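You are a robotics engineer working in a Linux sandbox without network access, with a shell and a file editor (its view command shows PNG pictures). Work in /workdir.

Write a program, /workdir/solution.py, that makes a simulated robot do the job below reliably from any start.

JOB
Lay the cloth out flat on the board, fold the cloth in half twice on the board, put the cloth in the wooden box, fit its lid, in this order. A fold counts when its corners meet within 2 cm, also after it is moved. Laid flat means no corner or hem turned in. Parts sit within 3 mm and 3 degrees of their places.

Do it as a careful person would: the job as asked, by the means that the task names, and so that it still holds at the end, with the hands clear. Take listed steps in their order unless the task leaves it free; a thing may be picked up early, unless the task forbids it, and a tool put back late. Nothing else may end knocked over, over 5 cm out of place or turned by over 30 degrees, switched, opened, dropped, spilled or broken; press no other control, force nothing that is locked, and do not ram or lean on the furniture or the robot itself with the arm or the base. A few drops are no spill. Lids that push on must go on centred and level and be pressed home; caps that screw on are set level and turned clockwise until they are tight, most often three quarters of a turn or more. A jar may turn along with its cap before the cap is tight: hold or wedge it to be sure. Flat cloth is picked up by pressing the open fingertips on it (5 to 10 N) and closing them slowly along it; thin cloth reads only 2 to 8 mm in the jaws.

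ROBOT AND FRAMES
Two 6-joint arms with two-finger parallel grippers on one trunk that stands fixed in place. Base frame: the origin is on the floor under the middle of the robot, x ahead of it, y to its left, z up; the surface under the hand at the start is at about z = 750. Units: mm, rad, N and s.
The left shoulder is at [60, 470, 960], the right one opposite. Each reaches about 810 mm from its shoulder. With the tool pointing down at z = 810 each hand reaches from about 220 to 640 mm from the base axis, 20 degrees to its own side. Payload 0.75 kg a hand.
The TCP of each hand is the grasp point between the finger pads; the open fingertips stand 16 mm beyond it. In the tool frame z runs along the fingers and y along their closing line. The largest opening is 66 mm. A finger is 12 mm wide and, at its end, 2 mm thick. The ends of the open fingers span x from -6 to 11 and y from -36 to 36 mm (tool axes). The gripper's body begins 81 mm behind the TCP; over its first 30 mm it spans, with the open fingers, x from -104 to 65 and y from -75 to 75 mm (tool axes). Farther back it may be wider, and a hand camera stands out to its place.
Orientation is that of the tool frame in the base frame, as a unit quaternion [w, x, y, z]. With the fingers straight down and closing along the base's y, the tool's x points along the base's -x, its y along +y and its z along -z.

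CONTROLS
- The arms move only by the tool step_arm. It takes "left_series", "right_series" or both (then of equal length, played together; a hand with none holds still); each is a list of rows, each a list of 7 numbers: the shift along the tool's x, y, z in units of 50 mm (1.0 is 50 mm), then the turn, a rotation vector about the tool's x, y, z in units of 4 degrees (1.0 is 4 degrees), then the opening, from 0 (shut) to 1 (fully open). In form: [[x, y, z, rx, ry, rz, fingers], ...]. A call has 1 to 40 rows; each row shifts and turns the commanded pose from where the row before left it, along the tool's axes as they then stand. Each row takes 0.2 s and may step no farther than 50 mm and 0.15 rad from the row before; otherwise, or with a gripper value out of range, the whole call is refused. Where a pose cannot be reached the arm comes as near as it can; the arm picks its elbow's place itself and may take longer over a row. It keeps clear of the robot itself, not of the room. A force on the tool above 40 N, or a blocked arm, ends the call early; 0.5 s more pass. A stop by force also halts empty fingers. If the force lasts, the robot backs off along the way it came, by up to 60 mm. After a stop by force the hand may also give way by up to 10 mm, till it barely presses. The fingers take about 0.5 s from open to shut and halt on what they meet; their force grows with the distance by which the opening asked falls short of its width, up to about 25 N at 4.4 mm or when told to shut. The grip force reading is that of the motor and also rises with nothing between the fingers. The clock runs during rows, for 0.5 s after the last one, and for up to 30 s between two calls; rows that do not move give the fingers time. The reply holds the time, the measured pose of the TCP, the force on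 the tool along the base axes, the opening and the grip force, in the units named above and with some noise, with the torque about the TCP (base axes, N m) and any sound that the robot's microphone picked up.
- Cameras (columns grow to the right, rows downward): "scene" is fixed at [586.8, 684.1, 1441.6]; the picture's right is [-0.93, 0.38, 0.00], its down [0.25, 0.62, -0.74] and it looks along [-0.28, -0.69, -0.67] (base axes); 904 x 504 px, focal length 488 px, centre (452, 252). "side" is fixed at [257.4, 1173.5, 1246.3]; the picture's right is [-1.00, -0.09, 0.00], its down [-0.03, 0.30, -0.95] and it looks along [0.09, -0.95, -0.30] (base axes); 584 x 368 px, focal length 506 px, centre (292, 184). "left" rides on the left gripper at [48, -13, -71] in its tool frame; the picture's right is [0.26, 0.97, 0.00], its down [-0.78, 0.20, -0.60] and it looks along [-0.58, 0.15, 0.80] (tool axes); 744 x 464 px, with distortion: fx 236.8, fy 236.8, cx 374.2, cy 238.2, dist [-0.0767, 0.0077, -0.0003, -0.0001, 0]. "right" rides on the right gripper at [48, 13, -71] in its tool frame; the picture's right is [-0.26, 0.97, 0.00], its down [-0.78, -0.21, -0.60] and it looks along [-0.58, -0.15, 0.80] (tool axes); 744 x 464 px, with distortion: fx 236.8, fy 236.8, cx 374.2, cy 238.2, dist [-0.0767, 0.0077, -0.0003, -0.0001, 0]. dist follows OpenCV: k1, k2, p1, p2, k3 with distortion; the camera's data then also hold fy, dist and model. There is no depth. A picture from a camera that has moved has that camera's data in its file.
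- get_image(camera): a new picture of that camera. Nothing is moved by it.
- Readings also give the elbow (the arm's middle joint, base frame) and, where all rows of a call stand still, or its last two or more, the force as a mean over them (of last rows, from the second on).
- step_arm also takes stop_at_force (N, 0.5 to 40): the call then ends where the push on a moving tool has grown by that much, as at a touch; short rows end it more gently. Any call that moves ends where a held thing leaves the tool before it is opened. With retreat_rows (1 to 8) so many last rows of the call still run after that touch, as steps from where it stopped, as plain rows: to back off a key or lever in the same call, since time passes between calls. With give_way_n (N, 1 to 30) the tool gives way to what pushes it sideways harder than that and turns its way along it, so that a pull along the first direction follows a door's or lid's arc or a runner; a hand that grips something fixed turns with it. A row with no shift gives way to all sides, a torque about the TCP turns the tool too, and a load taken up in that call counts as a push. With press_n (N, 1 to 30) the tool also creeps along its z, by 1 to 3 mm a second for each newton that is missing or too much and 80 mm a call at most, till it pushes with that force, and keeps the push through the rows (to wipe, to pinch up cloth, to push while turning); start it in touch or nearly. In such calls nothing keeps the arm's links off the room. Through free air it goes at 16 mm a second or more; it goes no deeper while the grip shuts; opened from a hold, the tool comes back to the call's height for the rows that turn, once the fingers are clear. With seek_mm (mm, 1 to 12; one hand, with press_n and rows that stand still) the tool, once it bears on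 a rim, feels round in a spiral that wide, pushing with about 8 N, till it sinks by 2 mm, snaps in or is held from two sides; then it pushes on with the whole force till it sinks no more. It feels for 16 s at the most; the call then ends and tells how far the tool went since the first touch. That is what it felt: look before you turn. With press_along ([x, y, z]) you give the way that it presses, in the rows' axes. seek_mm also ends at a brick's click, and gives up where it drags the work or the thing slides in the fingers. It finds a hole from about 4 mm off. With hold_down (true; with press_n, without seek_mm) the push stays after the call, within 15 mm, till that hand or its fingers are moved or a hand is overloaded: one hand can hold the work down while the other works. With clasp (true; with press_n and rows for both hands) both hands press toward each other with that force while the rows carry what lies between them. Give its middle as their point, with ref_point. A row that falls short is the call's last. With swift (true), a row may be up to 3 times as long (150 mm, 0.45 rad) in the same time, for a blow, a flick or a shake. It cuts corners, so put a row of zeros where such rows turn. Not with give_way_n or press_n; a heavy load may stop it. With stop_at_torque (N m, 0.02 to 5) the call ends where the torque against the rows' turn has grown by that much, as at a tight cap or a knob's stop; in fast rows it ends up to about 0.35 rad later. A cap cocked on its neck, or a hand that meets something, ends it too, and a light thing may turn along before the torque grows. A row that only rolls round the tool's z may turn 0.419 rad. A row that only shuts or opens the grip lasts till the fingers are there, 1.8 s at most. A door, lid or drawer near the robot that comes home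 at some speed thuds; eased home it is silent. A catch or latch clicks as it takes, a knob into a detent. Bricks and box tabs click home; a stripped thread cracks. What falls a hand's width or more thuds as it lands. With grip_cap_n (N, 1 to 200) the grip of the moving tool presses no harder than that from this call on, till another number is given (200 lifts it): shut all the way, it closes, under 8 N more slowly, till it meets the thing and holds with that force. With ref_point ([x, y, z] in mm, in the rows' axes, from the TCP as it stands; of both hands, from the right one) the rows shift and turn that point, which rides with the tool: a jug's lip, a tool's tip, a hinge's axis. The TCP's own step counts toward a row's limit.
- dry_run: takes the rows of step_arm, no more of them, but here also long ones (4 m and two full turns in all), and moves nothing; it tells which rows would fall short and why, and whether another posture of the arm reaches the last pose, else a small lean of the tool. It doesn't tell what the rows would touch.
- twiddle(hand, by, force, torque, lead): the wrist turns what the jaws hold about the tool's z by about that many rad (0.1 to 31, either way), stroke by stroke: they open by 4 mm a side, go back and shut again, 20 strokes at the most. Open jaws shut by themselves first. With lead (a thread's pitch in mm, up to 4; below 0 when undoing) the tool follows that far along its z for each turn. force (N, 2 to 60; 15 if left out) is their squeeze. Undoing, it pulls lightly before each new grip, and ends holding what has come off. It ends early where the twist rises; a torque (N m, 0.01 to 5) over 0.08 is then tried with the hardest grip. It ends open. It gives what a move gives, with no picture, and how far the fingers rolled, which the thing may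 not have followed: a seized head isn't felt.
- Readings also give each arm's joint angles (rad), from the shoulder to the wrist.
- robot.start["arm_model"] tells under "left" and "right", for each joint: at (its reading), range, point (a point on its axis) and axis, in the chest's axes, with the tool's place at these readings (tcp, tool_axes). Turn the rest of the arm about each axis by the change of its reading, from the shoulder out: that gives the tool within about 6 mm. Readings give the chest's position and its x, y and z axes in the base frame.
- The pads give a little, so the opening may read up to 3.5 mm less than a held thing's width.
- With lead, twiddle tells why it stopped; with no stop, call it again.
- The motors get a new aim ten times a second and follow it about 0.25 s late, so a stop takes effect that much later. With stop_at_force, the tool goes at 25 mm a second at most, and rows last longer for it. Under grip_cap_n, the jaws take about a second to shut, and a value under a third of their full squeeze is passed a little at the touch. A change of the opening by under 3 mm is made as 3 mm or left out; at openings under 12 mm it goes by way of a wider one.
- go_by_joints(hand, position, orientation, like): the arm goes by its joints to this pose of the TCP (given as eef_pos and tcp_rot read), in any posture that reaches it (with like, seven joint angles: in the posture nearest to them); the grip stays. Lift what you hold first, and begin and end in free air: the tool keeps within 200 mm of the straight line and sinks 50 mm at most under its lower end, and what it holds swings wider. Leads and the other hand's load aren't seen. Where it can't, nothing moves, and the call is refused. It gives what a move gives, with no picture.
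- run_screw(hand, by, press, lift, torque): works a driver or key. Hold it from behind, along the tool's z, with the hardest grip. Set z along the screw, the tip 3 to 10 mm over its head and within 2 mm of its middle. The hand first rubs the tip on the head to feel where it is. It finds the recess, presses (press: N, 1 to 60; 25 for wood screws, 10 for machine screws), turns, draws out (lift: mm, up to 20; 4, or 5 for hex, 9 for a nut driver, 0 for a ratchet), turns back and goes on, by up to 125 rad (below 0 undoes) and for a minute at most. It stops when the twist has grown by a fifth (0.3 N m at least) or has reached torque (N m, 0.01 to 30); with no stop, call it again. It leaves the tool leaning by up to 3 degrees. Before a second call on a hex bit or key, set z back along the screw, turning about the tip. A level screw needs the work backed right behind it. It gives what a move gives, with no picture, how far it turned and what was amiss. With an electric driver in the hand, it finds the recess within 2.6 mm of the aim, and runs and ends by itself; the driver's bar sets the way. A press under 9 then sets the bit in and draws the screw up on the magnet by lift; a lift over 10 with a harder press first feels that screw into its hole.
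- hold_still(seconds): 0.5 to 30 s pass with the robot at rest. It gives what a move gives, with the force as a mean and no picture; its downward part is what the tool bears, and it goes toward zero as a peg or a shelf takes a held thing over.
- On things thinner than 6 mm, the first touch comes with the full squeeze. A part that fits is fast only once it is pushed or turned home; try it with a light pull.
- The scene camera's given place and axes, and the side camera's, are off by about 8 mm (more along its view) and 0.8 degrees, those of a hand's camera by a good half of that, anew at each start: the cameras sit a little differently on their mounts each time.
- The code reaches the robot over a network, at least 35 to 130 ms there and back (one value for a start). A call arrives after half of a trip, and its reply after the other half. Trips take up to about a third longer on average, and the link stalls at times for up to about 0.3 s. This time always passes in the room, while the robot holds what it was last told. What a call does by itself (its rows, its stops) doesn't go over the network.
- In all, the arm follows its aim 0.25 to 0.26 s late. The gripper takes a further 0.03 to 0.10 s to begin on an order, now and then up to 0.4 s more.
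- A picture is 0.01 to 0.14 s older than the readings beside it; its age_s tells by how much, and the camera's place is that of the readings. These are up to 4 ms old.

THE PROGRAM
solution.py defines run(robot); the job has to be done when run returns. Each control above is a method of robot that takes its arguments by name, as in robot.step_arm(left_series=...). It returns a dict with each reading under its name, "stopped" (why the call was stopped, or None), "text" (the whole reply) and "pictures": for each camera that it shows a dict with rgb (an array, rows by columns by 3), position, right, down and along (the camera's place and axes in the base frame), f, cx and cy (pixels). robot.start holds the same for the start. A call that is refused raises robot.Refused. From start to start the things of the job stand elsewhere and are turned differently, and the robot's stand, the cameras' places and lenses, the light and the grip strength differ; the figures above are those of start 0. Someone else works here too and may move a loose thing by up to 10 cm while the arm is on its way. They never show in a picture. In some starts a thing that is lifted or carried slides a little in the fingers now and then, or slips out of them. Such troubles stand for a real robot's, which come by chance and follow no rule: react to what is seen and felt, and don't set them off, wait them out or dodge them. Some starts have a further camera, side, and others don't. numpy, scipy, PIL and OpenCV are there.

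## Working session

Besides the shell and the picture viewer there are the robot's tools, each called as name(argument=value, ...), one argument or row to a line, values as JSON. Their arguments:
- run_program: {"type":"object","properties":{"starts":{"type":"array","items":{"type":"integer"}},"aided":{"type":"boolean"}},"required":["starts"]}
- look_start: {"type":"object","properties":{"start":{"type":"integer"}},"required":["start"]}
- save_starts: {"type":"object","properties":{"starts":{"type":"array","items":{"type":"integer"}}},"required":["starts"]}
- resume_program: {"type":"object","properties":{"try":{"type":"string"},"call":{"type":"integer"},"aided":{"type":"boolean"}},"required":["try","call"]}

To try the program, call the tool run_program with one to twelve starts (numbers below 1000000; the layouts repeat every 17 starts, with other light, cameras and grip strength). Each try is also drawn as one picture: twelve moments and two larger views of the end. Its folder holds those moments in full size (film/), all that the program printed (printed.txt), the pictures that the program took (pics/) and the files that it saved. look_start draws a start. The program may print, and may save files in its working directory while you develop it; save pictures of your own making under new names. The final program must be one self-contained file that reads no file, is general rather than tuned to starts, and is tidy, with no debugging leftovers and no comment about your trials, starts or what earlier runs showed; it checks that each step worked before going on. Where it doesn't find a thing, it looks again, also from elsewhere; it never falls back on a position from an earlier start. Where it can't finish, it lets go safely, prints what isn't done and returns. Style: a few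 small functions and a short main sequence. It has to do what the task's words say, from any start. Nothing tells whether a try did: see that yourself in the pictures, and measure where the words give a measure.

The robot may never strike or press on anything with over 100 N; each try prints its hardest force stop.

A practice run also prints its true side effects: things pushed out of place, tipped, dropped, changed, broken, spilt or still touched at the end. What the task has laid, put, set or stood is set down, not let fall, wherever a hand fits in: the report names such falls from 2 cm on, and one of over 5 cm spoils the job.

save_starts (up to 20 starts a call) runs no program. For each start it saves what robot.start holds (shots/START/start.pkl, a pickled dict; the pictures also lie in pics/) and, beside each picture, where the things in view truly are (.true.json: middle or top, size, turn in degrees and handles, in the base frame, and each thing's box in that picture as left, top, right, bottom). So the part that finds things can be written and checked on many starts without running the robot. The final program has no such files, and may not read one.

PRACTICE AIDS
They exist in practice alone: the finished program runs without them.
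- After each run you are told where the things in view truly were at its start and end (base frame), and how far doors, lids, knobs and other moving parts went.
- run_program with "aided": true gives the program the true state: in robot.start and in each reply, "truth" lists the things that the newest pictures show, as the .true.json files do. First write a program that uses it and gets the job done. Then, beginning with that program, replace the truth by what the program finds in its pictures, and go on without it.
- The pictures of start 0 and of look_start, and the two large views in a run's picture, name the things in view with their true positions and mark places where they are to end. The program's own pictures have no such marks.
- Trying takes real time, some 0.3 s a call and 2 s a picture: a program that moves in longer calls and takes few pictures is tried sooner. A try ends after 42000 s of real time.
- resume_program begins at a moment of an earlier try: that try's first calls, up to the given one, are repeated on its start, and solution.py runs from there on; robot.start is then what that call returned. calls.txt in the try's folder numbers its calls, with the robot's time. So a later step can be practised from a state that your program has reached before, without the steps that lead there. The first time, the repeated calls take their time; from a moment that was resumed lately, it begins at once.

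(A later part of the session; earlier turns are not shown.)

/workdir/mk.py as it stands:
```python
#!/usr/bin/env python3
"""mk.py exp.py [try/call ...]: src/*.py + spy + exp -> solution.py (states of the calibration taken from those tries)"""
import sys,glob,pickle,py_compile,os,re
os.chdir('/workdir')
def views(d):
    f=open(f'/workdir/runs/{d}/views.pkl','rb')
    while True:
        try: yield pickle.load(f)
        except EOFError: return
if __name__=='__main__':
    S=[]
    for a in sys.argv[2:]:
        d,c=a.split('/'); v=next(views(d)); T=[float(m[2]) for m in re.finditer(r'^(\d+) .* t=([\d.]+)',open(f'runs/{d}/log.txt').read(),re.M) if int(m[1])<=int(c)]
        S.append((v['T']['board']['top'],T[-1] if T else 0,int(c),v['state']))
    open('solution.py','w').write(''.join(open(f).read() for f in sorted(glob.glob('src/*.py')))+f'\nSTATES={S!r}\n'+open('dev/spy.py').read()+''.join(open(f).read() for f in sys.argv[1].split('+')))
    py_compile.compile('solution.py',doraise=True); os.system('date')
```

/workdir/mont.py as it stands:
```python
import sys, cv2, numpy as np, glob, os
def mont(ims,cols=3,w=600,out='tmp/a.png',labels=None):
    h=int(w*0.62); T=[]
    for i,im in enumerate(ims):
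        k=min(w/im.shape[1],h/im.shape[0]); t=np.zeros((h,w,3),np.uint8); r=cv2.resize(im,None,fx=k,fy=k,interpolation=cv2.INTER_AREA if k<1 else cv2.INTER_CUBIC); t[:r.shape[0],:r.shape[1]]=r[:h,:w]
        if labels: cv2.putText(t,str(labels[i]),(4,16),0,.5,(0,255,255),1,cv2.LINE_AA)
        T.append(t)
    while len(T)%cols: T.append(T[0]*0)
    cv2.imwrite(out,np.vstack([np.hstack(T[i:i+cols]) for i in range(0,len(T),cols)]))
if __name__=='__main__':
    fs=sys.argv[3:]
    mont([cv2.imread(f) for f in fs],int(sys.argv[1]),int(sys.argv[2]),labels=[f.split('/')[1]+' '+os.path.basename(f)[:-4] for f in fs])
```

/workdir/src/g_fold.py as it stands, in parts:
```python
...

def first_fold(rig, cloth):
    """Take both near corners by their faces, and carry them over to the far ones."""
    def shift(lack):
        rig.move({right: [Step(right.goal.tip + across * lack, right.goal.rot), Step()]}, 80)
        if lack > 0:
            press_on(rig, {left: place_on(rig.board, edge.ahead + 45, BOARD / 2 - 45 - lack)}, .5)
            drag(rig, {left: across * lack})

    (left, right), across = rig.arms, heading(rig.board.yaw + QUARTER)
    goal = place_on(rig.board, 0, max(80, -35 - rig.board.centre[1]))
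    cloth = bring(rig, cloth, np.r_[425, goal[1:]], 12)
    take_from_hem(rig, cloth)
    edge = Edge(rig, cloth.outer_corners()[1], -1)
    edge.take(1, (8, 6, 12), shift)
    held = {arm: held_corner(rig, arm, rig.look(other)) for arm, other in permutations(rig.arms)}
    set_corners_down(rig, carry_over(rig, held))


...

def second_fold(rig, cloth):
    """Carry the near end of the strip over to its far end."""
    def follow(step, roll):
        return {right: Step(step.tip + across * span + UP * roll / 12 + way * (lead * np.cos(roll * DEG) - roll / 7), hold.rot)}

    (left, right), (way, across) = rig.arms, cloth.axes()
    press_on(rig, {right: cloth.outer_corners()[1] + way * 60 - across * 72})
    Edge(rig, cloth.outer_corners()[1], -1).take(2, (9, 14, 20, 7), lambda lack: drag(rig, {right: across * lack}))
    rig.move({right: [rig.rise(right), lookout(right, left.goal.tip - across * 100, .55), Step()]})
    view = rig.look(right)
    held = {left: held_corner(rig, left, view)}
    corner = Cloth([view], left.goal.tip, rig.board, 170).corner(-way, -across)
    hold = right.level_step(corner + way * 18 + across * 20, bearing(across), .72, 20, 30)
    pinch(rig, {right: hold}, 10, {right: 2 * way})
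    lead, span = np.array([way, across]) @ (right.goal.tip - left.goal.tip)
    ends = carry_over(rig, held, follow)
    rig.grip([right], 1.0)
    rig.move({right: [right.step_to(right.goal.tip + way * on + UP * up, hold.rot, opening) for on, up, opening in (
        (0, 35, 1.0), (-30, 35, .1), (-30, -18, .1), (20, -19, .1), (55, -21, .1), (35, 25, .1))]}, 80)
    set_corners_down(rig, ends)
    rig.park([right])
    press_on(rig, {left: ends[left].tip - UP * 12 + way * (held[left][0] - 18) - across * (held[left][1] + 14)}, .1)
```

```bash
cd /workdir && for s in 10 15; do grep "flat?" runs/091_start$s/printed.txt | sed -E 's/real=[0-9]+ //' | awk '!seen[$1]++' | sed -n '9,15p' | cut -c1-200; done; grep -m1 -o "board.\{0,80\}" runs/091_start10/log.txt; grep "flat?" runs/098_start10/printed.txt | sed -E 's/real=[0-9]+ //' | awk '!seen[$1]++' | tail -4 | cut -c1-200;  grep "flat?" runs/098_start9/printed.txt | sed -E 's/real=[0-9]+ //' | awk '!seen[$1]++' | sed -n '6,17p' | cut -c1-200; cat dev/off.py | head -60
```

```text
#162 t=348.9 flat? 0.94 [312. 294. 311. 297.] [ 4.  3.  2. 12.] 187 [0.009, 0.017, 0.028, 0.029] [[521, 165, 742], [243, 135, 742], [269, -171, 742], [555, -144, 742]] open=0.92 top=757.0
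#201 t=428.7 flat? 0.85 [314. 308. 302. 242.] [ 4.  6.  4. 13.] 220 [0.009, 0.009, 0.012, 0.028] [[561, 174, 742], [251, 166, 742], [294, -130, 742], [516, -135, 742]] open=0.85 top=768.0
#205 t=431.4 flat? 0.86 [312. 306. 302. 240.] [ 2.  4.  2. 12.] 220 [0.008, 0.009, 0.012, 0.03] [[561, 174, 742], [251, 166, 742], [294, -130, 742], [516, -135, 742]] open=0.85 top=768.0
#221 t=470.2 flat? 0.94 [311. 290. 312. 297.] [ 4.  3.  2. 14.] 187 [0.007, 0.012, 0.02, 0.029] [[513, 165, 742], [245, 137, 742], [274, -170, 742], [554, -140, 742]] open=0.93 top=759.0
#260 t=546.6 flat? 0.83 [308. 303. 313. 220.] [ 3.  3.  4. 15.] 206 [0.009, 0.01, 0.012, 0.031] [[552, 183, 742], [246, 152, 742], [326, -148, 742], [516, -127, 742]] open=0.82 top=773.0
#264 t=549.2 flat? 0.83 [309. 305. 312. 218.] [ 3.  2.  5. 13.] 206 [0.009, 0.01, 0.01, 0.03] [[552, 183, 742], [246, 152, 742], [326, -148, 742], [516, -127, 742]] open=0.82 top=773.0
#280 t=587.9 flat? 0.96 [317. 306. 311. 299.] [ 3.  5.  2. 12.] 193 [0.006, 0.007, 0.015, 0.027] [[538, 178, 742], [243, 136, 742], [284, -174, 742], [566, -136, 742]] open=0.95 top=755.0
#170 t=367.9 flat? 0.93 [274. 305. 313. 316.] [8. 1. 4. 4.] 184 [0.005, 0.01, 0.017, 0.03] [[568, 5, 743], [260, 50, 739], [239, -264, 739], [548, -258, 742]] open=0.92 top=757.0
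#179 t=382.9 flat? 0.93 [273. 306. 311. 314.] [7. 2. 4. 3.] 184 [0.008, 0.015, 0.019, 0.03] [[568, 5, 743], [260, 50, 739], [239, -264, 739], [548, -258, 742]] open=0.92 top=757.0
#210 t=446.8 flat? 0.84 [307. 298. 301. 243.] [7. 5. 7. 5.] 293 [0.009, 0.01, 0.016, 0.019] [[578, 113, 736], [272, 165, 733], [250, -141, 739], [477, -183, 742]] open=0.85 top=766.0
#230 t=489.5 flat? 0.77 [311. 229. 303. 259.] [6. 3. 5. 2.] 308 [0.009, 0.009, 0.015, 0.018] [[538, 151, 733], [315, 184, 733], [241, -117, 739], [493, -162, 742]] open=0.77 top=769.0
#246 t=525.1 flat? 0.93 [272. 312. 310. 313.] [ 3. 14.  4.  5.] 191 [0.017, 0.018, 0.023, 0.034] [[574, 10, 739], [283, 37, 739], [239, -254, 739], [546, -259, 741]] open=0.93 top=753.0
#255 t=540.1 flat? 0.93 [273. 313. 310. 312.] [ 4. 16.  4.  3.] 192 [0.015, 0.017, 0.019, 0.035] [[574, 10, 739], [283, 37, 739], [239, -254, 739], [546, -259, 741]] open=0.93 top=753.0
#264 t=555.2 flat? 0.93 [271. 311. 312. 313.] [ 4. 16.  4.  4.] 191 [0.018, 0.021, 0.024, 0.037] [[574, 10, 739], [284, 37, 739], [239, -254, 739], [546, -259, 741]] open=0.93 top=753.0
#276 t=551.9 flat? 0.98 [313. 311. 311. 313.] [7. 2. 5. 3.] [[237, 144, 745], [306, -158, 742], [609, -104, 742], [536, 194, 755]] open=0.98 top=755.0
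#287 t=570.3 flat? 0.99 [317. 310. 311. 310.] [9. 3. 4. 5.] [[244, 116, 745], [313, -187, 742], [614, -134, 742], [543, 164, 755]] open=0.98 top=755.0
#290 t=571.6 flat? 0.99 [317. 310. 310. 310.] [9. 3. 4. 2.] [[244, 116, 745], [313, -187, 742], [614, -134, 742], [543, 164, 755]] open=0.98 top=755.0
#301 t=590.7 flat? 0.95 [305. 313. 302. 306.] [6. 3. 5. 4.] [[251, 188, 742], [307, -121, 742], [603, -87, 742], [557, 207, 755]] open=0.96 top=756.0
#112 t=241.3 flat? 0.94 [302. 295. 310. 311.] [1. 4. 9. 2.] [[254, -201, 771], [236, 98, 762], [530, 125, 760], [561, -179, 758]] open=0.94 top=771.0
#138 t=298.4 flat? 0.86 [303. 243. 309. 305.] [ 2.  8. 14.  3.] [[253, -177, 776], [265, 118, 762], [492, 148, 759], [556, -155, 758]] open=0.85 top=779.0
#148 t=315.1 flat? 0.99 [313. 315. 310. 314.] [ 1.  2. 10.  2.] [[255, -192, 774], [210, 106, 761], [518, 152, 761], [558, -158, 758]] open=0.98 top=774.0
#159 t=337.4 flat? 0.93 [306. 314. 280. 313.] [3. 1. 9. 4.] [[576, -191, 773], [275, -163, 761], [274, 112, 761], [586, 112, 758]] open=0.92 top=773.0
#170 t=357.7 flat? 0.96 [303. 314. 305. 309.] [2. 1. 7. 8.] [[561, -139, 773], [266, -160, 762], [232, 142, 760], [544, 164, 753]] open=0.95 top=773.0
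#182 t=382.3 flat? 0.92 [312. 312. 305. 274.] [4. 1. 4. 6.] [[538, -163, 773], [283, -173, 762], [234, 131, 760], [547, 147, 758]] open=0.9 top=779.0
#191 t=397.3 flat? 0.97 [309. 312. 305. 314.] [3. 1. 5. 3.] [[566, -157, 767], [258, -171, 761], [235, 132, 760], [546, 148, 758]] open=0.98 top=767.0
#201 t=411.9 flat? 0.97 [307. 312. 310. 311.] [4. 2. 4. 4.] [[564, -156, 767], [260, -173, 761], [236, 138, 763], [546, 148, 758]] open=0.96 top=767.0
#212 t=431.6 flat? 0.98 [314. 308. 308. 314.] [2. 1. 5. 1.] [[596, -189, 765], [286, -209, 761], [258, 96, 763], [562, 122, 758]] open=0.96 top=766.0
#223 t=450.9 flat? 0.98 [312. 314. 308. 308.] [3. 0. 6. 3.] [[581, -182, 765], [278, -205, 762], [242, 100, 763], [553, 127, 758]] open=0.96 top=766.0
#234 t=471.0 flat? 0.96 [304. 314. 319. 306.] [3. 1. 4. 5.] [[581, -137, 768], [282, -146, 761], [262, 166, 758], [575, 168, 752]] open=0.96 top=768.0
#305 t=588.7 flat? 0.48 [[583, 119, 759], [570, 124, 761], [265, 114, 756], [270, 122, 758]] open=0.5 top=776.0
"""offline helpers: load src + rebuild views"""
import sys,glob,pickle; sys.path.insert(0,'/workdir')
import mk
from mont import mont
exec(''.join(open(f).read() for f in sorted(glob.glob('/workdir/src/*.py'))))
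np.set_printoptions(precision=1,suppress=True,linewidth=200)
def arm_of(v,name):
    a=Arm.__new__(Arm); a.name=name; a.side=1 if name=='left' else -1; a.shoulder=np.array([60.,470*a.side,960]); s=v['state']
    a.error=np.array(s['err'][name]); a.mount=tuple(np.array(m) for m in s['mount'][name]); a.joints=v['q'][name]; a.width=v['w'][name]; return a
def pic_of(v):
    p=dict(v['pic']); p['rgb']=cv2.imdecode(p['rgb'],1); return developed(p)
def view_of(v):
    p=pic_of(v)
    if v['cam']=='scene':
        e=np.array(v['state']['scene']); return View(p,p['position']+e[:3],turn(e[3:])@camera_axes(p))
    return arm_of(v,v['cam']).view(p)
def board_of(v): b=v['state']['board']; return Square(np.array(b[0]),b[1])
def corners_of(v):
    T=v['T']; return np.array(T['cloth']['own_corners'])+board_of(v).centre-np.array(T['board']['top'])
def bgr(c): return np.ascontiguousarray(np.clip(c,0,255).astype(np.uint8)[...,::-1])
def tiles(ims,cols,labels=None,k=1,out='/workdir/tmp/a.png'):
    ims=[cv2.resize(i,None,fx=k,fy=k,interpolation=cv2.INTER_AREA if k<1 else cv2.INTER_LINEAR) for i in ims]
    if labels:
        for i,l in zip(ims,labels): cv2.putText(i,str(l),(3,14),0,.45,(0,255,255),1,cv2.LINE_AA)
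    while len(ims)%cols: ims.append(ims[0]*0)
    cv2.imwrite(out,np.vstack([np.hstack(ims[i:i+cols]) for i in range(0,len(ims),cols)]))
def top(v,half=190,pitch=.8,cen=None,mark=True):
    V=view_of(v); c=corners_of(v); B=board_of(v)
    if cen is None: cen=np.array(v['T']['cloth']['centre'])+B.centre-v['T']['board']['top']; cen[2]=B.centre[2]+2
    im=bgr(V.colours(V.pixels(ground(cen,0,half,pitch))))
    for i,p in enumerate(c):
        q=((p-cen)[:2]+half)/pitch
        if mark: cv2.circle(im,(int(q[1]),int(q[0])),2,(255,0,0),-1); cv2.putText(im,str(i),(int(q[1])+3,int(q[0])-3),0,.4,(0,200,0),1)
    return im
def show(C,v,half=220,p=1.2):
    B=board_of(v); cen=C.cells.mean(0); im=top(v,half,p,cen); f=lambda x:tuple(int(k) for k in (((x-cen)[:2]+half)/p)[::-1])
    for x in C.points[C.mask&~ndimage.binary_erosion(C.mask)]: cv2.circle(im,f(x),0,(0,255,0),-1)
    for c in C.tips()[:7]: cv2.line(im,f(c.place),f(c.place+heading(c.inward)*25),(0,0,255),1); cv2.putText(im,f'{c.chance:.2f}'[1:],f(c.place+heading(c.inward)*25),0,.45,(0,0,0),2)
    return im
def surveys(d):
    V=[v for v in mk.views(d) if v['where'].endswith('survey/look')]
    return list(zip(V[0::2],V[1::2]))
def cloth_of(P): return Cloth([view_of(v) for v in P],np.array(P[0]['T']['cloth']['centre']),board_of(P[0]))
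```

```bash
cd /workdir && grep -E "pic .*(first_fold|second_fold)" runs/098_start6/log.txt | grep -v overhang | awk '{print $1,$3,$4}' | sed 's/first_fold/1/;s/second_fold/2/' | tr '\n' ';'; grep -E "held|lower|laid|top|check" runs/098_start6/printed.txt | sed -E 's/real=[0-9]+ //' | cut -c1-260; cat tmp/v8.py
```

```text
171 left 1/bring/attempt/find_cloth/survey/look;172 right 1/bring/attempt/find_cloth/survey/look;174 left 1/bring/attempt/find_cloth/survey/look;175 right 1/bring/attempt/find_cloth/survey/look;187 right 1/take_from_hem/shut_on_cloth/look;193 left 1/take_at_edge/hem_at_edge/look;196 left 1/take_at_edge/hem_at_edge/look;199 left 1/take_at_edge/hem_at_edge/look;207 left 1/take_at_edge/hem_at_edge/look;216 left 1/take_at_edge/hem_at_edge/look;225 left 1/take_at_edge/hem_at_edge/look;234 left 1/take_at_edge/hem_at_edge/look;238 left 1/take_at_edge/both/look;242 left 1/take_at_edge/shut_on_cloth/look;243 right 1/look;244 left 1/look;246 left 1/carry_over/both/look;247 right 1/carry_over/both/look;248 scene 1/carry_over/both/scene;249 left 1/carry_over/lower_corner/look;250 right 1/carry_over/lower_corner/look;253 left 1/set_corners_down/both/look;254 right 1/set_corners_down/both/look;255 scene 1/set_corners_down/both/scene;290 left 2/take_at_edge/hem_at_edge/look;296 left 2/take_at_edge/hem_at_edge/look;300 left 2/take_at_edge/both/look;304 left 2/take_at_edge/shut_on_cloth/look;307 right 2/look;314 left 2/carry_over/both/look;315 right 2/carry_over/both/look;316 scene 2/carry_over/both/scene;317 left 2/carry_over/lower_corner/look;322 left 2/set_corners_down/both/look;323 right 2/set_corners_down/both/look;324 scene 2/set_corners_down/both/scene;#21 t=30.1 flat? 0.2 [[333, 369, 747], [271, 315, 758], [458, 265, 748], [373, 369, 750]] open=0.23 top=823.0
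#30 t=63.5 DO shake [[315, 70, 755], [442, 9, 753], [420, -29, 753], [341, 59, 783]] open=0.2 top=804.0
#34 t=69.5 flat? 0.18 [[315, 70, 755], [443, 11, 753], [428, -16, 753], [342, 60, 784]] open=0.21 top=806.0
#43 t=101.4 DO shake [[351, -79, 781], [487, 130, 752], [235, 242, 747], [446, 146, 770]] open=0.49 top=787.0
#47 t=107.4 flat? 0.48 [[366, -130, 789], [487, 131, 752], [235, 242, 747], [446, 147, 770]] open=0.5 top=789.0
#67 t=149.2 TROUBLE [3.1, 65.9] [[418, -115, 767], [490, 142, 772], [238, 229, 747], [466, 150, 751]] open=0.45 top=776.0
#72 t=157.6 flat? 0.46 [[413, -117, 767], [504, 149, 755], [237, 229, 747], [461, 170, 759]] open=0.48 top=776.0
#91 t=189.9 DO stretch 398 [2.7, 1.8] -1 [[260, -189, 792], [462, 14, 753], [254, 210, 775], [424, 64, 760]] open=0.44 top=795.0
#95 t=194.8 flat? 0.48 [[243, -177, 779], [462, 14, 753], [241, 202, 747], [423, 63, 761]] open=0.48 top=786.0
#107 t=227.5 DO stretch 267 [1.6, 2.0] 1 [[240, -166, 753], [540, -136, 772], [524, 126, 757], [250, 150, 747]] open=0.9 top=786.0
#111 t=234.5 flat? 0.95 [283. 300. 316. 316.] [10.  5.  5.  1.] [[239, -166, 753], [539, -156, 753], [533, 135, 751], [250, 149, 747]] open=0.94 top=776.0
#116 t=249.4 DO comb r [1] 2.2 [[256, -177, 753], [524, -172, 753], [562, 125, 753], [247, 139, 747]] open=0.93 top=770.0
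#122 t=260.8 bit 3.4 0.0 [[278, -181, 753], [505, -181, 753], [562, 121, 753], [247, 133, 747]] open=0.87 top=804.0
#130 t=276.7 flat? 0.85 [312. 307. 313. 228.] [7. 6. 7. 6.] [[267, -181, 753], [477, -192, 753], [559, 108, 753], [247, 133, 747]] open=0.85 top=784.0
#130 t=276.7 DO pull 3 93 [[267, -181, 753], [477, -192, 753], [559, 108, 753], [247, 133, 747]] open=0.85 top=784.0
#139 t=291.6 flat? 0.98 [307. 311. 315. 316.] [3. 5. 4. 2.] [[223, -177, 747], [531, -186, 754], [552, 117, 753], [243, 136, 747]] open=0.97 top=760.0
#139 t=291.6 flat? 0.98 [307. 311. 315. 316.] [3. 5. 4. 2.] [[223, -177, 747], [531, -186, 754], [552, 117, 753], [243, 136, 747]] open=0.97 top=760.0
#139 t=291.6 flat? 0.98 [307. 311. 315. 316.] [3. 5. 4. 2.] [[223, -177, 747], [531, -186, 754], [552, 117, 753], [243, 136, 747]] open=0.97 top=760.0
#139 t=291.6 flat? 0.98 [307. 311. 315. 316.] [3. 5. 4. 2.] [[223, -177, 747], [531, -186, 754], [552, 117, 753], [243, 136, 747]] open=0.97 top=760.0
#139 t=291.6 flat? 0.98 [307. 311. 315. 316.] [3. 5. 4. 2.] [[223, -177, 747], [531, -186, 754], [552, 117, 753], [243, 136, 747]] open=0.97 top=760.0
#139 t=291.6 DO slide [ 48. -54.  -3.] -8 [[223, -177, 747], [531, -186, 754], [552, 117, 753], [243, 136, 747]] open=0.97 top=760.0
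#150 t=311.6 flat? 0.98 [309. 308. 320. 313.] [3. 4. 6. 3.] [[297, -242, 753], [601, -210, 755], [578, 95, 753], [273, 73, 753]] open=0.96 top=764.0
#150 t=311.6 DO slide [-31.   5.  -4.] -1 [[297, -242, 753], [601, -210, 755], [578, 95, 753], [273, 73, 753]] open=0.96 top=764.0
#161 t=330.6 flat? 1.0 [313. 314. 321. 312.] [3. 3. 4. 1.] [[294, -241, 753], [599, -206, 755], [567, 101, 753], [254, 72, 753]] open=0.99 top=760.0
#161 t=330.6 flat? 1.0 [313. 314. 321. 312.] [3. 3. 4. 1.] [[294, -241, 753], [599, -206, 755], [567, 101, 753], [254, 72, 753]] open=0.99 top=760.0
#161 t=330.6 DO slide [-9. 69. -3.] 0 [[294, -241, 753], [599, -206, 755], [567, 101, 753], [254, 72, 753]] open=0.99 top=760.0
#175 t=351.8 flat? 0.99 [313. 315. 318. 313.] [4. 3. 5. 1.] [[295, -185, 753], [599, -144, 755], [561, 161, 747], [249, 127, 747]] open=0.98 top=760.0
#187 t=378.9 gripped 2.3 [[18, -8, -1]] [[338, -150, 771], [587, -153, 755], [561, 154, 747], [251, 99, 753]] open=0.85 top=806.0
#193 t=400.1 lack -20 [ 2. 11.  5.] [[281, -142, 771], [571, -162, 755], [561, 146, 747], [248, 118, 747]] open=0.92 top=782.0
#196 t=403.7 lack -18 [ 0. 10.  4.] [[280, -163, 768], [571, -162, 755], [558, 145, 747], [245, 117, 748]] open=0.95 top=779.0
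#199 t=407.3 lack 3 [ 2.  9. -1.] [[285, -181, 770], [578, -162, 755], [545, 142, 747], [233, 96, 753]] open=0.94 top=781.0
#207 t=423.3 lack 4 [ 2.  9. -1.] [[286, -177, 768], [578, -162, 755], [545, 142, 747], [234, 94, 753]] open=0.93 top=779.0
#216 t=440.4 lack 3 [-0. 10. -1.] [[282, -173, 767], [578, -162, 755], [545, 142, 747], [234, 95, 753]] open=0.93 top=778.0
#225 t=457.5 lack 4 [ 1.  8. -1.] [[284, -169, 768], [578, -162, 755], [545, 142, 747], [234, 95, 753]] open=0.93 top=779.0
#234 t=474.7 lack 3 [ 2.  9. -1.] [[282, -165, 768], [578, -162, 755], [545, 142, 747], [234, 96, 753]] open=0.93 top=779.0
#238 t=480.4 at edge [21.4  6.  -1.8] [[282, -165, 768], [578, -162, 755], [545, 142, 747], [234, 96, 753]] open=0.93 top=779.0
#242 t=486.0 gripped 2.0 [[21, -7, 0]] [[282, -165, 768], [578, -162, 755], [545, 142, 747], [239, 89, 775]] open=0.92 top=779.0
#243 t=486.0 held 27 -1 [0. 0.] [[21, -7, 0]] [[282, -165, 768], [578, -162, 755], [545, 142, 747], [239, 89, 775]] open=0.92 top=779.0
#244 t=486.0 held 28 -10 [-7.  5.] [[20, -4, -3]] [[282, -165, 768], [578, -162, 755], [545, 142, 747], [239, 89, 775]] open=0.92 top=779.0
#248 t=492.2 top [(2.0, array([370., 102., 843.])), (2.3, array([ 397., -178.,  846.]))] [[411, -171, 869], [506, -206, 755], [490, 101, 753], [379, 97, 861]] open=0.56 top=869.0
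#249 t=492.2 lower [-3.  8.] [[411, -171, 869], [506, -206, 755], [490, 101, 753], [379, 97, 861]] open=0.56 top=869.0
#250 t=492.2 lower [-5.  0.] [[411, -171, 869], [506, -206, 755], [490, 101, 753], [379, 97, 861]] open=0.56 top=869.0
#255 t=496.6 ('laid', [array([-1.3, -5.1,  2.5]), array([-0.6,  3.9,  4.7])]) [(2.0, array([466.,  92., 772.])), (2.3, array([ 476., -191.,  774.]))] [[503, -185, 779], [508, -205, 755], [487, 100, 753], [480, 95, 775]] open=0.47 top=785.0
#261 t=510.7 check 157.5 315.0 [13. -5.  2.  0.] 0.5 OFF [21, 23] [[502, -230, 766], [513, -213, 754], [489, 94, 753], [499, 75, 755]] open=0.5 top=775.0
#261 t=510.7 DO turn [-16. 119.  -2.] -3 [[502, -230, 766], [513, -213, 754], [489, 94, 753], [499, 75, 755]] open=0.5 top=775.0
#275 t=535.9 flat? 0.5 [[570, 135, 766], [557, 144, 753], [250, 107, 752], [266, 113, 755]] open=0.49 top=771.0
#286 t=567.7 check 315.0 157.5 [-0. 11. -0.  4.] 0.5 OFF [16, 20] [[569, 135, 767], [557, 144, 753], [253, 108, 752], [268, 114, 755]] open=0.5 top=768.0
#290 t=579.0 lack -4 [-0. 12.  3.] [[569, 135, 767], [557, 144, 753], [254, 110, 749], [269, 117, 753]] open=0.51 top=768.0
#296 t=586.1 lack 0 [ 1.  9. -0.] [[569, 135, 767], [557, 144, 753], [254, 108, 752], [270, 114, 755]] open=0.51 top=768.0
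#300 t=592.0 at edge [24.6  6.7 -2.5] [[569, 135, 767], [557, 144, 753], [254, 108, 752], [270, 114, 757]] open=0.51 top=768.0
#304 t=596.4 gripped 2.5 [[21, -10, -9], [3, -7, -15]] [[569, 135, 767], [557, 144, 753], [261, 97, 783], [279, 105, 784]] open=0.5 top=784.0
#307 t=600.0 held 25 -8 [ 0. -3.] [[21, -10, -9], [3, -7, -15]] [[569, 135, 767], [557, 144, 753], [261, 97, 783], [279, 105, 784]] open=0.5 top=784.0
#316 t=616.1 top [(2.5, array([393., 102., 844.])), (4.3, array([372.,  -3., 854.]))] [[502, 126, 767], [490, 135, 753], [403, 104, 867], [386, 117, 853]] open=0.3 top=873.0
#317 t=616.1 lower [20.  4.] [[502, 126, 767], [490, 135, 753], [403, 104, 867], [386, 117, 853]] open=0.3 top=873.0
#324 t=626.5 ('laid', [array([ 2. , -0.4,  1.6])]) [(2.5, array([494., 121., 771.])), (7.4, array([488.,  14., 817.]))] [[508, 127, 759], [490, 135, 754], [511, 131, 779], [485, 135, 782]] open=0.26 top=782.0
#334 t=652.4 folded OFF [12, 13, 15, 19, 20, 29] [[509, 128, 756], [491, 135, 753], [505, 141, 757], [486, 146, 753]] open=0.27 top=779.0
#347 t=679.0 fit [-0.1 -0.5  1.8  0.2] 248 [ 380.8 -485.9  795. ] -1.8 [[476, -80, 757], [458, -72, 753], [471, -67, 758], [454, -61, 754]] open=0.26 top=779.0
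#353 t=689.6 fit [-0.2  0.2  1.7 -0.1] 218 [ 664.7 -411.9  763.7] -0.5 [[476, -80, 757], [458, -72, 753], [471, -67, 758], [454, -61, 754]] open=0.26 top=779.0
#356 t=695.5 check 157.5 157.5 [12.  5. -4.  1.] 0.26 OFF [11, 13, 14, 18, 20, 29] [[476, -80, 757], [458, -72, 753], [471, -67, 758], [454, -61, 754]] open=0.26 top=779.0
#362 t=711.7 pinched 4.3 [[472, -73, 753], [462, -73, 753], [483, -75, 775], [463, -68, 754]] open=0.23 top=782.0
#367 t=722.4 fit [-0.  -0.  -0.1  0.1] 129 [ 379.8 -486.9  794.7] -1.5 [[326, -531, 997], [305, -514, 767], [341, -532, 1027], [327, -528, 998]] open=0.11 top=1030.0
#376 t=739.1 in box 0.2 118.0 [ 64. 206. 102. 203.] OFF [22, 27, 33, 143, 149] [[463, -422, 753], [326, -481, 753], [459, -393, 769], [445, -401, 753]] open=0.21 top=819.0
#384 t=750.4 fit [-0.1 -0.5  1.5  0.2] 216 [ 381.1 -485.2  794.4] -1.8 [[463, -422, 753], [326, -481, 753], [459, -393, 769], [445, -401, 753]] open=0.21 top=819.0
#390 t=760.8 fit [-0.2  0.2  1.5 -0.1] 216 [ 665.4 -411.3  763.4] -0.7 [[463, -422, 753], [326, -481, 753], [459, -393, 769], [445, -401, 753]] open=0.21 top=819.0
#392 t=765.5 fit [ 0.1 -0.  -1.4  0.1] 48 [ 666.7 -411.8  760.7] -0.4 [[463, -422, 753], [326, -481, 753], [459, -393, 769], [445, -401, 753]] open=0.21 top=819.0
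#397 t=773.8 fit [ 0.   1.1 -0.6  0. ] 14 [ 665.1 -407.2  849.4] -0.6 [[463, -422, 753], [326, -481, 753], [459, -393, 769], [445, -401, 753]] open=0.21 top=819.0
#400 t=782.9 lid at [-0.6  0.   5. ] 44.2 [[463, -425, 754], [325, -480, 753], [458, -393, 765], [444, -400, 753]] open=0.22 top=793.0
#403 t=805.0 lid at [-8.8  1.1  0.6] 39.8 [[468, -446, 753], [328, -495, 753], [466, -411, 762], [449, -416, 753]] open=0.22 top=789.0
"""v8.py dir n1,n2.. [x0 y0 x1 y1] [k] [cols]"""
exec(open('/workdir/dev/off.py').read())
N=[int(x) for x in sys.argv[2].split(',')] if ',' in sys.argv[2] else range(*map(int,sys.argv[2].split('-')))
x0,y0,x1,y1=map(int,sys.argv[3:7]) if len(sys.argv)>6 else (0,0,744,464)
V=[v for v in mk.views(sys.argv[1]) if v['n'] in N]
def crop(v):
    if v['cam']!='scene': return bgr(pic_of(v)['rgb'][y0:y1,x0:x1])
    c=view_of(v).pixels(np.array(v['T']['cloth']['centre'])); return cv2.resize(bgr(cv2.getRectSubPix(pic_of(v)['rgb'],(int(260*(x1-x0)/(y1-y0)),260),tuple(c))),(x1-x0,y1-y0))
tiles([crop(v) for v in V],int(sys.argv[8]) if len(sys.argv)>8 else len(V),[f"{v['cam'][0]}{v['n']}" for v in V],float(sys.argv[7]) if len(sys.argv)>7 else 1)
```

```bash
cd /workdir && python3 tmp/v8.py 098_start6 243,244,249,250,253,254 0 0 744 464 .75 2
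```

```text
(no output)
```

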